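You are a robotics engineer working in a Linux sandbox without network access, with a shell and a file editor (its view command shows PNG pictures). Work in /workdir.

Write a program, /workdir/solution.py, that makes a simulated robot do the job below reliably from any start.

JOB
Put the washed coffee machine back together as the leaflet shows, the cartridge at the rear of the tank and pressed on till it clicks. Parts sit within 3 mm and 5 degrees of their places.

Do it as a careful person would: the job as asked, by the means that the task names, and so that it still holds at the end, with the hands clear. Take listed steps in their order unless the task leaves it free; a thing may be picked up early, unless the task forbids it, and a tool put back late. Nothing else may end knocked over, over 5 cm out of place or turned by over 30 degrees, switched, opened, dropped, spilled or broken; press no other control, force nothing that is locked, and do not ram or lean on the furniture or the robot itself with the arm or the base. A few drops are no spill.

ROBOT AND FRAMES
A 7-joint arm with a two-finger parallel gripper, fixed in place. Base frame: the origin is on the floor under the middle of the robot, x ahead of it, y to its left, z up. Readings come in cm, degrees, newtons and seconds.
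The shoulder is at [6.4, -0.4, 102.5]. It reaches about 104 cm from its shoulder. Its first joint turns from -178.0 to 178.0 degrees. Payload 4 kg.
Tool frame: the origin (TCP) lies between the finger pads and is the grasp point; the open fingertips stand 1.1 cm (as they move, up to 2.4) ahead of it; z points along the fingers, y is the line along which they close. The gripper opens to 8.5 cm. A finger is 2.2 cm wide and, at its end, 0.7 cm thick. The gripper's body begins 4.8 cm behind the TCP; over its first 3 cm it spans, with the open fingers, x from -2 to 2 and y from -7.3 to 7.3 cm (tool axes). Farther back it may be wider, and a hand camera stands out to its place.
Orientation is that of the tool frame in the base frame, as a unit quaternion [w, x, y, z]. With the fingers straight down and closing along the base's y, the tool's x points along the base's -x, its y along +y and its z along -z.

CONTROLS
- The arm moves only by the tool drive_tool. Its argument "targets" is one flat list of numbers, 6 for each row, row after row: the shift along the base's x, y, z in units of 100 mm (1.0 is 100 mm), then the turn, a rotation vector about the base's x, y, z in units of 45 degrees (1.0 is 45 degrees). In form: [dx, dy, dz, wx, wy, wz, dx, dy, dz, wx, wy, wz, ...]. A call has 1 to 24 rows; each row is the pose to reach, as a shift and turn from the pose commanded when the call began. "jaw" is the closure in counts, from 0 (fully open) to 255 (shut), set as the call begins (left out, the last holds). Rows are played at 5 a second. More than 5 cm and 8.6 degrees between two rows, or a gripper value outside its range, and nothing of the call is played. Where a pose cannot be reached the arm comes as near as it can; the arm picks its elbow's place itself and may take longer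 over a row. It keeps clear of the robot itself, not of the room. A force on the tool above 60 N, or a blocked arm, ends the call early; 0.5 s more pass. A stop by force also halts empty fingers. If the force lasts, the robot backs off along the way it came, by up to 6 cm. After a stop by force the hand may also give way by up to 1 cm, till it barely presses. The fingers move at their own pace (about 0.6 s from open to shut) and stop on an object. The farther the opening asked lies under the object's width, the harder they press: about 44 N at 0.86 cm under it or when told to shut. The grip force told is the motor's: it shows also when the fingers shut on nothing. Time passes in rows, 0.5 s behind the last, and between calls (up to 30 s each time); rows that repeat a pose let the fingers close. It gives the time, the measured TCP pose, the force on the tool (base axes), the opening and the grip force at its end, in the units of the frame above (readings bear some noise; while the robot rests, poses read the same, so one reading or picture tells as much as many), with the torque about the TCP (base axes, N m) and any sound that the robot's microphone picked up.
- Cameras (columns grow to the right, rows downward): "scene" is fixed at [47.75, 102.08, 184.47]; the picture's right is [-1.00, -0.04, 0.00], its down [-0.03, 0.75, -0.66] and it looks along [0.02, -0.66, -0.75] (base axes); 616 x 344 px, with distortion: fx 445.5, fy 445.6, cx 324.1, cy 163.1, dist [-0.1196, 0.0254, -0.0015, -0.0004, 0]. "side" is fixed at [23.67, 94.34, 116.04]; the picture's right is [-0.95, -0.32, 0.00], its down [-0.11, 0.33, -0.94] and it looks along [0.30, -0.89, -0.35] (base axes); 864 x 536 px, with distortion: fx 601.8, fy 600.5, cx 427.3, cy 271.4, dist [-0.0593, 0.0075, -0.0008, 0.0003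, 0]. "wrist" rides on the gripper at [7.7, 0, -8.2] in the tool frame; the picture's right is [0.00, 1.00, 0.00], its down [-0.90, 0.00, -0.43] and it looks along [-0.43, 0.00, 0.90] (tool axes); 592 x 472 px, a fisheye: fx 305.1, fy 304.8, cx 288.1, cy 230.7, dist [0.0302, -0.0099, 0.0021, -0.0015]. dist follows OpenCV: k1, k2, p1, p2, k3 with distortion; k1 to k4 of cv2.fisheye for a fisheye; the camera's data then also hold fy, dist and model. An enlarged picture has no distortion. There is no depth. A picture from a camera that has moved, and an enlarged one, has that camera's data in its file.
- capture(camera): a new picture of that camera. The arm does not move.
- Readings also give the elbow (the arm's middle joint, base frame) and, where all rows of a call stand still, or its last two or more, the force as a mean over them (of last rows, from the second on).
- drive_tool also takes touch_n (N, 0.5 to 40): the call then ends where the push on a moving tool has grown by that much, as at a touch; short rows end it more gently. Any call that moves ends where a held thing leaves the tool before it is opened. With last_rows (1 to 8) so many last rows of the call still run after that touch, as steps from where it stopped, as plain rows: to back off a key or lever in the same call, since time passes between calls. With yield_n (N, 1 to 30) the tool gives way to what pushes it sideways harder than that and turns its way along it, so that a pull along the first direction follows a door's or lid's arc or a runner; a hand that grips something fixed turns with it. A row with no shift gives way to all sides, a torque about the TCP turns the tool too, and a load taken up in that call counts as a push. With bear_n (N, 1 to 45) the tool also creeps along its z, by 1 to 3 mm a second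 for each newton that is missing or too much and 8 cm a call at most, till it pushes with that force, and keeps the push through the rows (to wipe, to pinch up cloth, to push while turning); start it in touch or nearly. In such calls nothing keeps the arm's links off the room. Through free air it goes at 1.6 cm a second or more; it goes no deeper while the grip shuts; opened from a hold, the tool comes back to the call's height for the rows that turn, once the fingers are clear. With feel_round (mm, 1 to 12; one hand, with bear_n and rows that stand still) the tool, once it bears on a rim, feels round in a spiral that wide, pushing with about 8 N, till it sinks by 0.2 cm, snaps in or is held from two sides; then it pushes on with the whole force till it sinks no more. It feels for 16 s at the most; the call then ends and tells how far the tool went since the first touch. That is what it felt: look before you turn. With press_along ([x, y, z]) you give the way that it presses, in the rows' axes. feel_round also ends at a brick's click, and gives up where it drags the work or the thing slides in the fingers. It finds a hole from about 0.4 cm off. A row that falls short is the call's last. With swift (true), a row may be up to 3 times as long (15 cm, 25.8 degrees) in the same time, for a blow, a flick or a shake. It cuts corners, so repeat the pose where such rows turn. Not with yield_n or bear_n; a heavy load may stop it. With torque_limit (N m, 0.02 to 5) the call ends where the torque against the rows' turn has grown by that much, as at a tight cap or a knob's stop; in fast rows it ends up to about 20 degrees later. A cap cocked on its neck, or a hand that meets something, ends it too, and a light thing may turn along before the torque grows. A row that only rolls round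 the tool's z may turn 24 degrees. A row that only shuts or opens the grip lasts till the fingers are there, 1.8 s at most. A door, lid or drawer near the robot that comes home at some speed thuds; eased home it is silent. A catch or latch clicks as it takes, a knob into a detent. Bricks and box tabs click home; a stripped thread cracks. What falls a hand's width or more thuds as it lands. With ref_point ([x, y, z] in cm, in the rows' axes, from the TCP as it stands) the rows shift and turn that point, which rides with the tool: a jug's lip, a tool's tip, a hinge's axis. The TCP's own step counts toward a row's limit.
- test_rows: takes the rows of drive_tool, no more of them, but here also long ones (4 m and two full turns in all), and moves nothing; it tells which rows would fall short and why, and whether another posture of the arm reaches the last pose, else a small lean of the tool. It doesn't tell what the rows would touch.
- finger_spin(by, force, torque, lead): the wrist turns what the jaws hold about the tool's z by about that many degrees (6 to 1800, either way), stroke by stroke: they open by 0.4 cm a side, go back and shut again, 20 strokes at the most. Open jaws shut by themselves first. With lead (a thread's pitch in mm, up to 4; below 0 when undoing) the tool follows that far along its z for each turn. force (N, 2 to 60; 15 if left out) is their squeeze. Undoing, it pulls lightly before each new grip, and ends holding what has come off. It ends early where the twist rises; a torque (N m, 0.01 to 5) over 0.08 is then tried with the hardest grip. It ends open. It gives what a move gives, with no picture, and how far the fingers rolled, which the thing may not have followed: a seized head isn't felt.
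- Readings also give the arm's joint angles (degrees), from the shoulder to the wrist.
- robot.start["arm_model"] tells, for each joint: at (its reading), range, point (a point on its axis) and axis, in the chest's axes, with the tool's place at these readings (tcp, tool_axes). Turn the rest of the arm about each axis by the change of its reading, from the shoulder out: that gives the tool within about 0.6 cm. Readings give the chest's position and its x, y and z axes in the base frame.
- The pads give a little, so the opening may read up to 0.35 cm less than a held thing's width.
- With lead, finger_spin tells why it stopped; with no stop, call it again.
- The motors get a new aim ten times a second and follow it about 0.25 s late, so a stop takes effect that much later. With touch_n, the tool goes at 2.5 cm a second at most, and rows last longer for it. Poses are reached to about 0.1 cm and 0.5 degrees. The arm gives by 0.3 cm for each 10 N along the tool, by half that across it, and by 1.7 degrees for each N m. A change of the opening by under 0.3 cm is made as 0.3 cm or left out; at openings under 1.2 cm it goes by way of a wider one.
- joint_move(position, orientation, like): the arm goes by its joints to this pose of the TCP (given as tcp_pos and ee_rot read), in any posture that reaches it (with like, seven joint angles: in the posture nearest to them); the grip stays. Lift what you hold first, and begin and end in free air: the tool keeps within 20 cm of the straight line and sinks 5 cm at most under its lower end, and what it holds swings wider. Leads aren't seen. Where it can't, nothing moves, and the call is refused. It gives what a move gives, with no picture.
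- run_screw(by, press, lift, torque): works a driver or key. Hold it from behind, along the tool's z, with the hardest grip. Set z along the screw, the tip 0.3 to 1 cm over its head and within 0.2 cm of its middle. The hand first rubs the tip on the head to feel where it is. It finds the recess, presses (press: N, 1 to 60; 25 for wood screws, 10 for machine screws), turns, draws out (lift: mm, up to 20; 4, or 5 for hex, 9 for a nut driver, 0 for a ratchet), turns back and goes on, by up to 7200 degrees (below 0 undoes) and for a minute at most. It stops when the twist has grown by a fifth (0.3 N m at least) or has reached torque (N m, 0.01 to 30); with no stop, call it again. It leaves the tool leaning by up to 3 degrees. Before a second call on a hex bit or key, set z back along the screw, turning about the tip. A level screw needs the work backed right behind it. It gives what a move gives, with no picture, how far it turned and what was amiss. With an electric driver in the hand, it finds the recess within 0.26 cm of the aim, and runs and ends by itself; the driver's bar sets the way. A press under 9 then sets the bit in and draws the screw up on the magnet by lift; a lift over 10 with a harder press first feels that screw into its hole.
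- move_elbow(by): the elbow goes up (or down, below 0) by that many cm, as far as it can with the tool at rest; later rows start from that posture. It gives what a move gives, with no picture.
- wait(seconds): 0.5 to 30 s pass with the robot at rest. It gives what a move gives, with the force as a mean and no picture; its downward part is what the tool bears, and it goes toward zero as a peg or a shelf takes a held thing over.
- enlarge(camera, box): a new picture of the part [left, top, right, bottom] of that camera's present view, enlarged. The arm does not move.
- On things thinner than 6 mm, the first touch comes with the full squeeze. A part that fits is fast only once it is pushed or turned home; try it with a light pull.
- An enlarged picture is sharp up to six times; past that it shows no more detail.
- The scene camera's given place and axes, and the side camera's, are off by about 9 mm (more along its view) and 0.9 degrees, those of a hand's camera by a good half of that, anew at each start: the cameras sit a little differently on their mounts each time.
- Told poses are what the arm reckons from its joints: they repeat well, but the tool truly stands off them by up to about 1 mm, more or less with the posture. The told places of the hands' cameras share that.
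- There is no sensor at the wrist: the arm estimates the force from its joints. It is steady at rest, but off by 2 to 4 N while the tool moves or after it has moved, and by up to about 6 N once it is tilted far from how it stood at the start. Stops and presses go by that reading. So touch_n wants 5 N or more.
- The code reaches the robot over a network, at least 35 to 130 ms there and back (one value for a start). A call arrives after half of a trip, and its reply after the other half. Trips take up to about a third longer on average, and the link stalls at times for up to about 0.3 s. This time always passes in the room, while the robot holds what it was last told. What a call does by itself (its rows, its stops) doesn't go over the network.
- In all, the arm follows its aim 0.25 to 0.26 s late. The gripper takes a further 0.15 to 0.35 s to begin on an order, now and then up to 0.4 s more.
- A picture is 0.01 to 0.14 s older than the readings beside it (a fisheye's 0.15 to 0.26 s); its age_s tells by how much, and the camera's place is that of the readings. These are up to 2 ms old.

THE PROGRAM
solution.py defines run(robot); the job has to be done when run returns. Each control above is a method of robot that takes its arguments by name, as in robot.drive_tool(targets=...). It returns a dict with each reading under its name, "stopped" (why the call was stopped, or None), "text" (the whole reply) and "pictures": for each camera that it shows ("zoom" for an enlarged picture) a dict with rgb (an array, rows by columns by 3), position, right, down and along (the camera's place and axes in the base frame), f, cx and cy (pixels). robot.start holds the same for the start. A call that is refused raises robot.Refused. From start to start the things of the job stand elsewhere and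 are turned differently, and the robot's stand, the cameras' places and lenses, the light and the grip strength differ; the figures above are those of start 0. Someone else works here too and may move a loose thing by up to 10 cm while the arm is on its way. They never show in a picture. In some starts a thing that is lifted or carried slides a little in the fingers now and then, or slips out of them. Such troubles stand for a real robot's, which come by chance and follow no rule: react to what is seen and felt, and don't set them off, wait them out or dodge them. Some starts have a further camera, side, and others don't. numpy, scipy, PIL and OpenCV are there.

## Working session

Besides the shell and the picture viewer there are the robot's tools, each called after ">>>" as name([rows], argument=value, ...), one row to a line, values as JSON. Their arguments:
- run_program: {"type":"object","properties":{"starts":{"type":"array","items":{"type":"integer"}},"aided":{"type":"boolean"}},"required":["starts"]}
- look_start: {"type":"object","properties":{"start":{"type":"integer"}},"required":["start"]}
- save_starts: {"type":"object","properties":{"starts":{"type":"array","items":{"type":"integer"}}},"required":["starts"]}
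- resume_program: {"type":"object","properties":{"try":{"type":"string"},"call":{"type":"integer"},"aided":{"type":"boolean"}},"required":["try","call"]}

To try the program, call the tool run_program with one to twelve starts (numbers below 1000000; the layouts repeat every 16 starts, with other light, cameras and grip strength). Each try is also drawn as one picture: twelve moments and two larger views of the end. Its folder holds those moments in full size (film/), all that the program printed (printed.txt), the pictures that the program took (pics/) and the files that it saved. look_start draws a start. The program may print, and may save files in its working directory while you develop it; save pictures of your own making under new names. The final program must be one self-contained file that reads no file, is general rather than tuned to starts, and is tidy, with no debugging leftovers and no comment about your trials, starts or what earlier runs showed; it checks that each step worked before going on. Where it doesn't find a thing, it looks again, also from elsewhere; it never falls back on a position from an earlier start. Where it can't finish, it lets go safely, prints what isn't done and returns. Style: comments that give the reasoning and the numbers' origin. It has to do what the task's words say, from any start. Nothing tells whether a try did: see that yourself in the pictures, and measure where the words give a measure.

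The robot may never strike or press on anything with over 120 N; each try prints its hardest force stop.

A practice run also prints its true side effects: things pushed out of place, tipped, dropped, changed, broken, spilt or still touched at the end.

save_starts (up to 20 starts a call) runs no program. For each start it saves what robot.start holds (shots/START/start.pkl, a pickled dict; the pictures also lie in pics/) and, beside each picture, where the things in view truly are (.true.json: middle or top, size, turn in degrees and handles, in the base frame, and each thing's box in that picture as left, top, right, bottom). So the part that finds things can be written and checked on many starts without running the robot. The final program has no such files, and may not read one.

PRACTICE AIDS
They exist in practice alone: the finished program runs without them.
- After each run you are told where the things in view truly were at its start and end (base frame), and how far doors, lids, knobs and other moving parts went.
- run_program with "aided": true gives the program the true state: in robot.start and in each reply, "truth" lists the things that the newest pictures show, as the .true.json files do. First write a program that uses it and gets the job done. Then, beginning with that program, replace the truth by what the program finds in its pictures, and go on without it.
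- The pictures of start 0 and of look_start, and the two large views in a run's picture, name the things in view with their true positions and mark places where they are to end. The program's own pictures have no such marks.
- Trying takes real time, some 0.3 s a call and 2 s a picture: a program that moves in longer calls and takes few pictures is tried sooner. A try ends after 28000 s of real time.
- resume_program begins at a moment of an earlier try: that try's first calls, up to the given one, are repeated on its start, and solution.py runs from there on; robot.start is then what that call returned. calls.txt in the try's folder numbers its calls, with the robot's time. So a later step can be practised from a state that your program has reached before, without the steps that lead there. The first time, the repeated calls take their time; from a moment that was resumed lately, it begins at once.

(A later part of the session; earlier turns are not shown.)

```bash
cd /workdir && cat src/h_job.py; cat dv mocks build.py
```

```text
from g_look import *


# ----------------------------------------------------------------------------------------
# The job.
# ----------------------------------------------------------------------------------------
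# The force reading is off by up to 4 N in motion, so a touch counts from this much (N) on.
TOUCH = 7.0
# Steps of a quarter centimetre (cm a row): the arm runs on by one and a quarter after a touch, 10 N.
CREEP = 0.25
# A part waits this far (cm) over the rim of its seat while the camera lines it up.
HOVER = 1.2
# The job allows 0.3 cm and 5 degrees; this leaves room for the camera's error.
WITHIN = (0.21, 3.7)
# These parts' seats leave them no room to be off to the side, once they are down.
SNUG = ('tank', 'pipe', 'tank lid', 'bracket', 'basket', 'scoop', 'outlet arm')


class Job(Lookout):
    def __init__(self, robot):
        super().__init__(robot)
        self.surveyed = self.reviewed = self.clicked = False
        # For each part in the machine that has been checked: whether it sits well.
        self.checked = {}
        # How often each part has missed its seat, and how often it has been set right there.
        self.misses, self.mends = dict.fromkeys(ORDER, 0), dict.fromkeys(ORDER, 0)

    # ------------------------------------------------------------------ seats
    def in_machine(self, name):
        return self.scene.bases.get(name) == 'machine'

    def top(self, name):
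        model, pose = self.scene.bodies([name])[0]
        return apply(pose, model.points[:, 2].max() * Z)

    def seat(self, name):
        """Where a part is to go: its place in the machine, moved as its carrier stands off its own."""
        poses, part = self.scene.poses, PARTS[name]
        pose = poses['machine'] @ part.seat
        if not self.in_machine(part.carrier):
            return pose
        carrier = PARTS[part.carrier]
        entry = apply(part.seat, part.rim * Z)
        origin = apply(poses[part.carrier] @ inv(carrier.seat), entry) if carrier.turns else apply(
            poses[part.carrier], (0, 0, entry[2] - carrier.seat[2, 3]))
        towards = poses[part.carrier if carrier.turns else 'machine'][:3, 0]
        if name == 'outlet arm':
            towards = self.top('basket lid') - origin
        return shift(*origin[:2], pose[2, 3]) @ turn(Z, heading(towards))

    def target(self, name):
        """Where a part is to end: if it has the room, half way from its carrier's middle to its own
        place in the machine, so that the two parts' errors don't add up."""
        return line(self.seat(name), self.scene.poses['machine'] @ PARTS[name].seat, 3)[int(PARTS[name].loose)]

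    def station_pose(self, name, station):
        if station.base == 'block':
            return self.scene.poses['block'] @ inv(station.planner.block) @ station.pose
        return self.seat(name) if station.base else station.pose

    def settle(self, name, views):
        """Measures where a seated part stands, within the play that its seat leaves it."""
        part = PARTS[name]
        seat = self.scene.poses['machine'] @ self.holders[name]['machine']
        far, lean, spin = part.play
        if name == 'pipe' and self.in_machine('tank lid'):
            # The hole in the lid holds it upright.
            lean /= 4
        guess = refine(views, Guess([(part.model, seat)], [far, far, 0, lean, lean, spin * bool(part.turns)], seat),
                       self.others(name), 0.3)
        moved = inv(seat) @ guess.pose
        if guess.support > SURE and np.all(np.abs(np.r_[moved[:3, 3], rotvec(moved)]) < 2 * guess.give + 0.1):
            self.scene.poses[name] = guess.pose
            return guess.support
        return 0

    # ------------------------------------------------------------------ the part in the hand
    def pads(self):
        """The middle of where the pads press."""
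        return self.arm.pose @ shift(0, 0, fingertip(self.arm.opening) - 0.6)

    def refit_held(self, view):
        """Corrects how the part sits in the hand. The pads centre it between them; it can only
        slide along them and swing about the line along which they close. The camera sees a slide
        towards itself poorly, so the part is taken to have stayed unless it clearly hasn't.
        Tells whether it is where it now seems, as far as the view can show."""
        (model, pose), pads, others = self.in_hand()[0], self.pads(), self.scene.bodies()
        best = Guess([(model, pose)], [0.03, 0.03, 0.03, 0.3, 0.5, 0.4], pads)
        fit([view], [best], others, 0.1)
        if best.count < FEW:
            return True
        for drop, swing in itertools.product((0, 0.6), (0, -8, 8, -18, 18)):
            start = shift(0, 0, -drop) @ pads @ turn(Y, swing) @ inv(pads) @ pose
            guess = Guess([(model, start)], [0.2, 0.04, 0.2, 1, 3, 1.5], pads)
            fit([view], [guess], others, 0.35)
            if guess.support > best.support + 0.04:
                best = guess
            # A part that has missed its seat isn't where it seemed to be, so then all the starts are tried.
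            if best.support > 0.65 and not self.misses[self.held]:
                break
        if best.support > 0.35:
            self.grip = inv(best.pose) @ self.arm.pose
        return best.support > 0.35

    # ------------------------------------------------------------------ taking
    def grasp(self, name):
        """Shuts the fingers on a part; returns the station that it is at."""
        arm, scene, model = self.arm, self.scene, PARTS[name].model
        station, pose, tool, width, grip = Planner(arm, scene, name).next_step(self.seat(name), name not in self.untold)
        aim = inv(scene.poses[name]) @ tool
        try:
            self.travel(tool @ shift(0, 0, -station.approach), opened(width, station.gap), [name, 'machine'])
        except Trouble:
            scene.failed.append(tool)
            raise
        # It is looked at twice more on the way in, as it may be moved at any time.
        for back in (2.5, 0):
            middle = apply(scene.poses[name], model.middle)
            if self.refit(name, [self.view(middle, model.reach + 1.5)], 0.5) > 1.0:
                raise Trouble(f'the {name} has been moved')
            goal = scene.poses[name] @ aim
            beside = goal @ shift(0, 0, (inv(goal) @ arm.pose)[2, 3])
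            rows = [*paced(line(arm.pose, beside, 2), 0.4), *paced(line(beside, goal @ shift(0, 0, -back), 2), 0.45)]
            arm.play(rows + rows[-1:], touch_n=TOUCH)
            short = -(inv(goal) @ arm.pose)[2, 3] - back
            if short > 0.3:
                arm.glide(goal @ shift(0, 0, -station.approach))
                raise self.bump(tool, f'the fingers met something {short:.1f} cm short of the {name}')
        arm.open_to(max(width - 1.2, 0))
        if not -0.45 < arm.opening - width < 0.35 or arm.opening < 0.08:
            felt = arm.opening
            self.let_go(width, station)
            self.lose(name)
            scene.failed.append(tool)
            raise Trouble(f'the fingers shut to {felt:.1f} cm on the {name}, not to {width:.1f}')
        # The pads centre the part between them, but along them it stays where it was seen.
        miss = inv(goal) @ arm.pose
        self.grip, self.width = grip @ shift(miss[:3, 3] * [1, 0, 1]) @ turn(Y, rotvec(miss)[1]), arm.opening
        return station

    def take(self, name):
        arm, scene, model = self.arm, self.scene, PARTS[name].model
        if name in self.untold:
            self.tell_ends(name)
        try:
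            station = self.grasp(name)
        except NoGrip:
            # A fresh look may show more room round it.
            self.lose(name)
            raise
        if station.base == 'block':
            self.holders[name]['block'] = inv(scene.poses['block']) @ scene.poses[name]
        self.held, start, perched = name, arm.pose, name in scene.perched
        scene.remove(name)
        # The heaviest part weighs a few newtons; a pull far over that means that it is caught.
        arm.glide(shift(0, 0, station.depth + HOVER) @ start, 1.0, **({'touch_n': 20} if station.base or perched else {}))
        self.feel_held()
        if arm.stopped:
            arm.glide(start, 0.5, touch_n=BUMP)
            self.lost[name] = apply(self.in_hand()[0][1], model.middle)
            self.let_go(self.width, station)
            raise self.bump(start, f'the {name} is caught')
        self.refit_held(self.view(apply(self.in_hand()[0][1], model.middle), model.reach + 1))

    def let_go(self, width, station):
        """Opens the fingers and draws them back along their length."""
        self.arm.open_to(opened(width, station.gap) + 0.1)
        self.held = None
        self.arm.glide(self.arm.pose @ shift(0, 0, -station.approach), 1.0)

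    # ------------------------------------------------------------------ putting
    def put(self, name, to_seat):
        """Brings the held part to its seat, or to the next place on its way there."""
        arm, scene, width = self.arm, self.scene, self.width
        station, pose, tool, _, _ = Planner(arm, scene, name, (self.grip, width)).next_step(self.seat(name), to_seat)
        fall = (pose - station.pose)[2, 3]
        likeness, roll = inv(station.pose) @ shift(0, 0, -fall) @ pose, inv(pose @ self.grip) @ tool

        def tool_at(height):
            return shift(0, 0, height) @ self.station_pose(name, station) @ likeness @ self.grip @ roll

        hover = station.depth + HOVER
        if station.base:
            self.holders[name][station.base] = inv(scene.poses[station.base]) @ station.pose @ likeness
        try:
            self.travel(tool_at(hover), watch=[station.base or 'machine'])
        except Trouble:
            scene.failed.append(tool)
            raise
        for _ in range(3):
            self.line_up(name, station)
            miss = inv(tool_at(hover)) @ arm.pose
            far, angle = np.linalg.norm(miss[:3, 3]), np.linalg.norm(rotvec(miss))
            if far > 2 or angle > 12:
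                raise Trouble(f'the {name} is {far:.1f} cm and {angle:.0f} degrees off its line')
            arm.glide(tool_at(hover), 0.5)
            if far < 0.3 and angle < 1.5:
                break
        clicks, pressed_on = arm.clicks, name == 'cartridge' and station.base == 'machine'
        left = self.lower(name, station, tool_at, fall)
        if left or (pressed_on and not self.press(clicks)):
            # A press that fails leaves the part askew in the fingers, so it counts as two misses.
            self.misses[name] += 1 if left else 2
            arm.glide(tool_at(hover), 1.0, touch_n=20)
            message = f'the {name} stops {left:.1f} cm short' if left else "the cartridge doesn't click"
            if station.base == 'block':
                self.lose('block')
            raise Trouble(message) if station.base else self.bump(tool, message)
        self.held, scene.poses[name] = None, self.station_pose(name, station) @ likeness
        if station.base:
            self.holders[name][station.base] = inv(scene.poses[station.base]) @ scene.poses[name]
            scene.bases[name] = station.base
        if pressed_on:
            self.straighten()
        if name == 'tank lid' and self.in_machine(name):
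            scene.poses['pipe'] = self.seat('pipe')
        self.let_go(width, station)
        if station.tilts:
            self.lose(name)
        elif station.base != 'machine':
            model, pose = scene.bodies([name])[0]
            self.refit(name, [self.view(apply(pose, model.middle), model.reach + 2)])

    def line_up(self, name, station):
        """Measures the part in the hand and what it is to go into, in one picture."""
        model, pose = self.in_hand()[0]
        entry = apply(self.station_pose(name, station), station.depth * Z)
        view = self.view((entry + apply(pose, model.middle)) / 2, max(model.reach + 2, 7))
        if not self.refit_held(view) and station.base:
            self.misses[name] += 1
            raise Trouble(f"the {name} isn't seen where it was in the hand")
        if station.base:
            self.refit(station.base, [view], 0.35)
        if station.base == 'machine':
            for thing in filter(self.in_machine, (PARTS[name].carrier, PARTS[name].guide)):
                self.settle(thing, [view])

    def lead(self, name, height):
        """How far aside a part goes, at that height over its seat, to fetch its guide."""
        seat = self.seat(name)
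        if name == 'tank lid':
            # The pipe may lean by half a centimetre; the lid's hole takes it and sets it upright.
            return (self.top('pipe') - seat[:3, 3]) * [1, 1, 0] * np.interp(height, (1.0, 1.8), (0, 1))
        if name == 'outlet arm':
            # Once the socket is on the pipe, which gives by 0.2 cm, the nozzle seeks the lid's knob.
            miss = (apply(inv(seat), self.top('basket lid')) - NOZZLE)[0]
            return np.clip(miss, -0.2, 0.2) * seat[:3, 0] * np.interp(height, (0.7, 1.0), (1, 0))
        return 0

    def sink(self, name, station, tool_at, fall, aside):
        """Lowers the part till it touches, that far aside of its line."""
        arm, seating = self.arm, station.base == 'machine'
        near = fall + min(PARTS[name].rim / 2, 0.5)
        way = [shift(aside + (self.lead(name, height) if seating else 0)) @ tool_at(height)
               for height in np.r_[np.arange((arm.pose - tool_at(0))[2, 3], near, -CREEP), near]]
        if arm.play(way, touch_n=TOUCH):
            # The last millimetres go slowly, and only as far past the seat as its height may be wrong:
            # a firm push would shake the parts under this one out of place.
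            end = shift(aside) @ tool_at(fall or (-0.2 if seating else -0.5))
            end = self.target(name) @ inv(self.seat(name)) @ end if seating else end
            arm.play([*line(way[-1], end, 8), end], touch_n=TOUCH)

    def lower(self, name, station, tool_at, fall):
        """Lowers the part by feel, and seeks the way in where it stops on a rim. Returns how far
        short it stays, 0 if it is home."""
        arm, seating = self.arm, station.base == 'machine'
        # Home and stuck are told apart a good half of the way up the rim; the cartridge has its last 0.8 cm pressed.
        slack = 0.3 if fall else min(0.6 * PARTS[name].rim, 0.7) if seating else 1.0
        slack += 0.8 * (name == 'cartridge' and seating)
        for attempt in range(9 if fall > 1 else 3 if station.base else 1):
            if not attempt:
                self.sink(name, station, tool_at, fall, np.zeros(3))
            elif fall > 1:
                # Feeling round would take the hand deeper than there is room, so spots on a spiral are tried.
                aside = 0.1 * np.sqrt(attempt) * radial(137.5 * attempt)
                arm.play([shift(0, 0, 0.6) @ arm.pose, shift(aside) @ tool_at(fall + left + 0.6)])
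                self.sink(name, station, tool_at, fall, aside)
            else:
                arm.bear(9, feel_round=1 + 3 * attempt)
            self.feel_held()
            left = (arm.pose - tool_at(fall))[2, 3]
            if left < slack:
                return 0
        return left

    def press(self, clicks):
        """Presses the cartridge on, step by step up to the 45 N of the hardest push fit, till it
        clicks. Half way it feels round, as it may stand on the spigot's edge."""
        arm, top = self.arm, self.arm.pose[2, 3]
        for force in (12, 17, 22, 27, 33, 39, 45):
            # Sinking by twice the spigot's height, the hand can only be sliding down the handle.
            if arm.clicks > clicks or top - arm.pose[2, 3] > 1.7:
                break
            arm.bear(force, **({'feel_round': 4} if force == 33 else {}))
        arm.bear(5)
        self.clicked = arm.clicks > clicks
        if not self.clicked:
            # The cartridge has stayed up, and the hand has slid down along it.
            self.grip = inv(shift(0, 0, top - arm.pose[2, 3]) @ self.in_hand()[0][1]) @ arm.pose
        return self.clicked

    def straighten(self):
        """The cartridge rocks on its spigot and stays as it is left, so its top is moved over its
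        foot: by sight if the camera can tell, else by where the pads hold it."""
        arm, poses = self.arm, self.scene.poses
        for _ in range(4):
            if self.looks_steeply():
                self.settle('cartridge', [self.view(apply(poses['cartridge'], 7.5 * Z), 3.5)])
                top = self.top('cartridge')
            else:
                pose = arm.pose @ inv(self.grip)
                top = apply(pose, (inv(pose) @ self.pads())[2, 3] * Z)
            lean = (top - self.seat('cartridge')[:3, 3]) * [1, 1, 0]
            if np.linalg.norm(lean) < 0.15:
                break
            arm.glide(shift(-lean) @ arm.pose, 0.3, touch_n=BUMP)
            poses['cartridge'] = self.seat('cartridge')

    # ------------------------------------------------------------------ checking
    def measure(self, name, views, leeway=0.0):
        """Fits a part in the machine both as seated and as lying anyhow; keeps the better pose.
        Returns its support and whether it is in its place, give or take that `leeway` (cm)."""
        part, scene, target = PARTS[name], self.scene, self.target(name)
        support = self.settle(name, views)
        free = refine(views, self.guess(name), self.others(name), 0.5)
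        # With more freedom a fit always does a little better, the more so the fewer edges it has.
        if free.support > max(support + 0.05 + 8 / (free.count + 10), SEEN):
            support, scene.poses[name] = free.support, free.pose
        pose = scene.poses[name]
        # The nozzle goes half a centimetre into the lid's knob, unless it stands on the rim.
        if name == 'outlet arm' and (self.top('basket lid') - apply(pose, NOZZLE))[2] < 0.25 - leeway:
            return support, False
        miss = apply(pose, part.model.middle) - apply(target, part.model.middle)
        far = np.linalg.norm(miss * ([0.4, 0.4, 1] if name in SNUG else 1))
        angle = min(offset(part.model, pose, target @ likeness, part.turns)[1] for likeness in part.likenesses())
        return support, far < WITHIN[0] + leeway and angle < WITHIN[1]

    def sits(self, name):
        """Whether a part sits well: by a look from where the hand is or, in doubt, from all round."""
        model, pose = self.scene.bodies([name])[0]
        views = [self.view(apply(pose, model.middle), model.reach + 2)]
        support, placed_well = self.measure(name, views)
        if not (placed_well and support > GOOD and self.looks_steeply() and self.edge_count(name, views) > FEW):
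            views = self.look_round(apply(pose, model.middle + model.half * Z), 26, model.reach + 4, 3, of=(name, pose))
            # One view tells little about depth, so what it has made of the pose is dropped.
            self.scene.poses[name] = pose
            self.refit('machine', views)
            support, placed_well = self.measure(name, views)
        if support < SEEN:
            self.lose(name)
            raise Trouble(f'the {name} is not in its seat')
        return placed_well and (name != 'cartridge' or self.clicked)

    def review(self):
        """Looks the machine over from three sides, for parts that have come out of place. From that far,
        the camera's error is larger."""
        views = self.look_round(apply(self.scene.poses['machine'], 13 * Z), 34, 17, 3)
        self.refit('machine', views)
        seated = list(filter(self.in_machine, ORDER))
        # A part that is mostly covered by now can't be judged again.
        for name in [name for name in seated if name in self.checked and self.edge_count(name, views) > FEW * len(views)]:
            support, placed_well = self.measure(name, views, leeway=0.15)
            self.checked[name] &= placed_well
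            if support < SEEN:
                self.lose(name)
            elif not placed_well and name in ('scoop', seated[-1]):
                # With nothing on top of it, it can still be set right.
                del self.checked[name]
        self.bumped = False

    # ------------------------------------------------------------------ the steps
    def step(self):
        """Does the next thing that is to be done; tells whether there was one."""
        if not self.surveyed:
            self.survey()
            self.surveyed = True
        self.find_lost()
        self.checked = {name: well for name, well in self.checked.items() if self.in_machine(name)}
        name = next((name for name in ORDER if name not in self.checked), None)
        if self.checked and (self.bumped or not (name or self.reviewed)):
            self.review()
            self.reviewed = not name
        elif self.held:
            # After two misses the part is set down and taken again, for a grip that is known exactly.
            again = self.misses[self.held] >= 2
            self.misses[self.held] *= not again
            self.put(self.held, to_seat=self.held == name and not again and name not in self.untold)
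        elif name is None:
            return False
        elif not self.in_machine(name):
            self.take(name)
        elif (well := self.sits(name)) or self.mends[name] >= 2:
            self.checked[name] = well
        else:
            self.mends[name] += 1
            print(f"The {name} doesn't sit well and is set right.")
            if name == 'cartridge' and self.clicked:
                station = self.grasp(name)
                self.straighten()
                self.let_go(self.width, station)
            else:
                self.take(name)
        return True

    def work(self):
        """Takes step after step. Each part is allowed thirty steps and eight troubles; having no grip counts as three."""
        troubles, steps = collections.Counter(), collections.Counter()
        while True:
            stage = len(self.checked)
            steps[stage] += 1
            if steps[stage] > 30 or troubles[stage] > 8:
                raise Trouble('trying again is of no use')
            try:
                if not self.step():
                    return
            except Missing:
                raise
            except Trouble as trouble:
                print(f'Trying again: {trouble}.')
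                troubles[stage] += 3 if isinstance(trouble, NoGrip) else 1

    def stand_down(self):
        """Sets down what is in the hand and lifts the hand clear."""
        arm = self.arm
        with contextlib.suppress(Trouble):
            if self.held:
                self.put(self.held, to_seat=False)
        with contextlib.suppress(Trouble):
            if self.held:
                # With no better place to be reached, it goes on whatever is under it.
                arm.glide(shift(0, 0, self.scene.height - arm.pose[2, 3]) @ arm.pose, 2 * CREEP, touch_n=TOUCH)
                arm.open_to(opened(self.width))
            arm.play(paced(arm.rise(arm.pose, 12)), touch_n=BUMP)


def run(robot):
    job = Job(robot)
    try:
        job.work()
    except Trouble as trouble:
        print(f'Stopping: {trouble}.')
        job.stand_down()
    open_steps = [name for name in ORDER if not job.checked.get(name)]
    print(f'Not done: {", ".join(open_steps)}.' if open_steps else 'The coffee machine is together again.')
#!/bin/sh
cd /workdir && python3 build.py dev/truthpose.py dev/spy.py
#!/bin/sh
# mocks FROM TO : kinematic mock on these seeds (>=100 shuffled), summary in tmp/mocks.txt
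cd /workdir; python3 build.py dev/truthpose.py dev/spy.py >/dev/null; cp solution.py tmp/sol_mock.py
seq $1 $2 | SOL=/workdir/tmp/sol_mock.py OMP_NUM_THREADS=1 xargs -P 2 -I{} sh -c 'python3 dev/mock.py {} 2>&1 | grep -vE "^\[[0-9]+\] *$|cpu|together again" | sort | uniq -c | sort -k2 | cut -c1-150 | tail -5 | sed "s/^/{}: /"; grep -q "Trying\|Stopping\|Trace" tmp/mock{}/log.txt || rm -f tmp/mock{}/shots.pkl' > tmp/mocks.txt
"""python3 build.py [extra files]: joins src/[a-f]_*.py (and dev extras) into solution.py"""
import sys,glob,re
files=sorted(glob.glob('/workdir/src/[a-z]_*.py'))+sys.argv[1:]
out=[]
for f in files:
    s=open(f).read()
    s=re.sub(r'^from [a-z]_\w+ import \*\n+','',s,flags=re.M)
    out.append(s.strip('\n')+'\n')
open('/workdir/solution.py','w').write('\n\n'.join(out))
compile(open('/workdir/solution.py').read(),'solution.py','exec')
print(sum(o.count('\n') for o in out),'lines')
```

```bash
cd /workdir && time ./mocks 0 3; cat tmp/mocks.txt; cat dev/t_pads.py; cat dev/x_pads.py
```

```text
0:       1 0 calls 325 pics 153 sim 707 real 51
1:       1 1 calls 364 pics 171 sim 788 real 66
2:       1 2 calls 324 pics 155 sim 707 real 56
3:       1 3 calls 336 pics 155 sim 732 real 55
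from t_lineup import *
def pads_model(w):
    s=hand_solids(w); return Model([s[0],s[6]])
class NoF:
    def hides(s,e,p): return np.zeros(len(p),bool)
ims=[]
for r in sorted(glob.glob('/workdir/runs/02[45]_*')):
    if not os.path.exists(r+'/shots.pkl'): continue
    d=pickle.load(open(r+'/shots.pkl','rb')); out=[]
    for s in d['shots']:
        if s['kind']=='view' and s['f']<330 and not s['held'] and s['n']>60 and s['opening']>5:
            v,s,nx=getview(d,s['n']); m=pads_model(s['opening']); sol=hand_solids(s['opening'])
            rest=Model(sol[1:6]+sol[7:12]); v.fingers=NoF()
            g=Guess([(m,v.tool)],[.3,.3,.3,0,0,0],v.tool); fit([v],[g],[(rest,v.tool)],0.2)
            out.append((s['opening'],*(inv(v.tool)@g.pose)[:3,3],g.support,g.count))
            if len(ims)<6 and r.endswith('1055'): ims.append(draw(v,g.bodies,[(rest,v.tool)],size=600))
    out=np.array(out)
    if len(out): print(r[-4:],len(out),'h %.2f'%d['shots'][-1]['table'][2,3],'median',np.median(out[:,1:4],0),'sd',out[:,1:4].std(0),'sup %.2f'%out[:,4].mean(),out[:,0].round(1),flush=True)
sheet(ims,3)
_lf = Lookout.look_from
def look_from(self, *a):
    v = _lf(self, *a)
    self.nlook = getattr(self, 'nlook', 0) + 1
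    if self.nlook in (2, 3, 4, 7, 9): self.view(apply(self.arm.pose, (0, 0, -0.5)), 5.5); SHOTS[-1]['pads'] = True
    return v
Lookout.look_from = look_from
def work(self): self.survey()
Job.work = work
real	2m2.634s
user	3m48.164s
sys	0m0.584s
```

```bash
cd /workdir && sed -n '/def fingertip/,$p' src/b_parts.py; cat dev/show.py | head -60; cat dev/t_survey.py
```

```text
def fingertip(opening):
    """How far the fingertips stand ahead of the TCP: they swing on links of 5.75 cm."""
    return np.sqrt(5.75 ** 2 - (opening / 2 - 0.57) ** 2) - 3.3


def hand_solids(opening):
    half, tip, share = opening / 2, fingertip(opening), opening / FULL_OPENING
    knuckle, heel = (half + 0.75, tip - 4.45), (half + 2.55, tip - 5.1)
    elbow = (5.55 + 0.9 * share, -6.4 - 2.4 * share)

    def link(a, b, length, width, thickness):
        place = shift(0, *np.add(a, b) / 2) @ turn(X, np.degrees(np.arctan2(a[0] - b[0], b[1] - a[1])))
        return Box(width, thickness, length / 2 + thickness, place=place)

    finger = [Box(1.1, (half, half + 0.7), (tip - 3.75, tip)),
              Box(1.1, (half + 0.4, half + 1.3), (tip - 4.2, tip - 0.65)),
              link(knuckle, heel, 1.9, 1.5, 0.65), link((1.32, -7.75), knuckle, 5.75, 1.95, 0.65),
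              link(heel, elbow, 4.6, 1.5, 0.8), link(elbow, (3.06, -8.35), 3.2, 1.5, 0.9)]
    other = [Box(*box.half, place=turn(Z, 180) @ box.place) for box in finger]
    return finger + other + [Box(2.0, 2.2, (-8.9, -4.9)), Box((-5.3, -3), 1.6, (-12, -8)),
                             Box((3, 9.8), 1.3, (-11.6, -8.2)), Box((3, 7.7), 4.6, (-16.2, -13.6))]


@functools.lru_cache(maxsize=None)
def finger_model(opening):
    """The fingers and the palm, which hide things from the wrist camera."""
    return Model(hand_solids(opening)[:12] + [Box(2.0, 2.6, (-8.9, -5.35))])


@functools.lru_cache(maxsize=None)
def hand_balls(opening):
    """Balls (x, y, z, radius) that fill the hand and the wrist, for quick tests against things."""
    half, tip = opening / 2, fingertip(opening)
    # Balls leave corners out, so those of the fingertips are added as points.
    balls = [(x, s * y, tip, 0) for x in (-1.1, 1.1) for y in (half + 0.1, half + 0.7) for s in (-1, 1)]
    for box in hand_solids(opening):
        radius = box.half.min()
        spans = [np.linspace(-h, h, 1 + int(np.ceil(h / radius - 1e-6))) for h in box.half - radius]
        centres = apply(box.place, np.stack(np.meshgrid(*spans), -1).reshape(-1, 3))
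        # The larger bodies are known less exactly than the fingers and get some room to spare.
        balls += [(*centre, radius + 0.3 * (radius > 1)) for centre in centres]
    balls += [(0, 0, -11.2, 4.3)] + [(0, 0, z, 4.8) for z in np.arange(-14.5, -33, -4)]
    return np.array(balls)
"""show.py RUN n1 n2 ... : views (by call number) with the scene as believed just after them"""
from data import *
import argparse
ap=argparse.ArgumentParser(); ap.add_argument('run'); ap.add_argument('n',nargs='+'); ap.add_argument('-c',type=int,default=3); ap.add_argument('-s',type=int,default=500); ap.add_argument('-b',action='store_true'); ap.add_argument('-p',action='store_true')
def loadrun(run):
    run=glob.glob(f'/workdir/runs/{run}*')[0] if not os.path.isdir(f'/workdir/runs/{run}') else f'/workdir/runs/{run}'
    return pickle.load(open(run+'/shots.pkl','rb'))
def getview(d,n):
    i=[k for k,s in enumerate(d['shots']) if s['kind']=='view' and s['n']==n][0]; s=d['shots'][i]; nx=d['shots'][min(i+1,len(d['shots'])-1)]
    cam=Cam(); cam.table=nx['table']; cam.mount=nx['mount']
    return mkview(dict(s,rgb=cv2.imdecode(s['jpg'],1)),cam),s,nx
def bodies_of(st,tool):
    b=[(PARTS[k].model,p) for k,p in st['poses'].items()]
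    if st['held']: b.append((PARTS[st['held']].model,tool@inv(st['grip'])))
    return b
if __name__=='__main__':
    a=ap.parse_args(); d=loadrun(a.run); ns=[]
    for x in a.n:
        if '-' in x: lo,hi=map(int,x.split('-')); ns+=[s['n'] for s in d['shots'] if s['kind']=='view' and lo<=s['n']<=hi]
        else: ns.append(int(x))
    ims=[]
    for n in ns:
        v,s,nx=getview(d,n); st=s if a.b or nx['held']!=s['held'] else nx
        b=[x for x in bodies_of(st,v.tool) if v.nears(x)]
        im=draw(v,[] if a.p else b,size=a.s); cv2.putText(im,str(n),(5,20),0,.6,(255,255,0),2); ims.append(im)
    sheet(ims,min(a.c,len(ims)))
from t_lineup import *
import time
for r in sorted(glob.glob('/workdir/runs/01[67]_*')+glob.glob('/workdir/runs/02*')):
    if not os.path.exists(r+'/shots.pkl'): continue
    if len(sys.argv)>1 and not any(a in r for a in sys.argv[1:]): continue
    d=pickle.load(open(r+'/shots.pkl','rb'))
    L=open(r+'/log.txt').read().split('\n'); e=[l for l in L if '< survey' in l]
    if not e: continue
    n=int(e[0][1:5]); vs=[s for s in d['shots'] if s['kind']=='view' and s['n']<=n]
    if len(vs)!=11: print(r[-10:],'views',len(vs)); continue
    rr=R(); rr.start=d['start']; job=Job(rr)
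    views=[mkview(dict(s,rgb=cv2.imdecode(s['jpg'],1)),job.camera) for s in vs]
    job.sweep=lambda *a: views[:6]; job.look_round=lambda *a,**k: views[6:]
    t=time.process_time(); job.survey()
    T={TRUTH_NAMES.get(k):t for k,t in vs[-1]['things'].items()}
    err=[np.linalg.norm((apply(p,PARTS[k].model.middle)-T[k]['centre'])[:2]) for k,p in job.scene.poses.items() if k in T and k in ORDER and k not in job.lost]
    print(r[-10:], job.camera.mount[:3,3].round(2), rotvec(job.camera.mount).round(2), f'h {job.scene.height:.2f}', list(job.lost), f'err med {np.median(err):.2f} max {max(err):.2f} {time.process_time()-t:.0f}s','| was',e[0][28:130],flush=True)
```

```bash
cd /workdir && python3 build.py && cp solution.py tmp/sol_027.py && rm -rf tmp/src_027 && cp -r src tmp/src_027 && grep -c "truth\|SHOTS" solution.py; df -h /workdir | tail -1
```

```text
2520 lines
0
/dev/vda        252G   13G   69G  16% /
```

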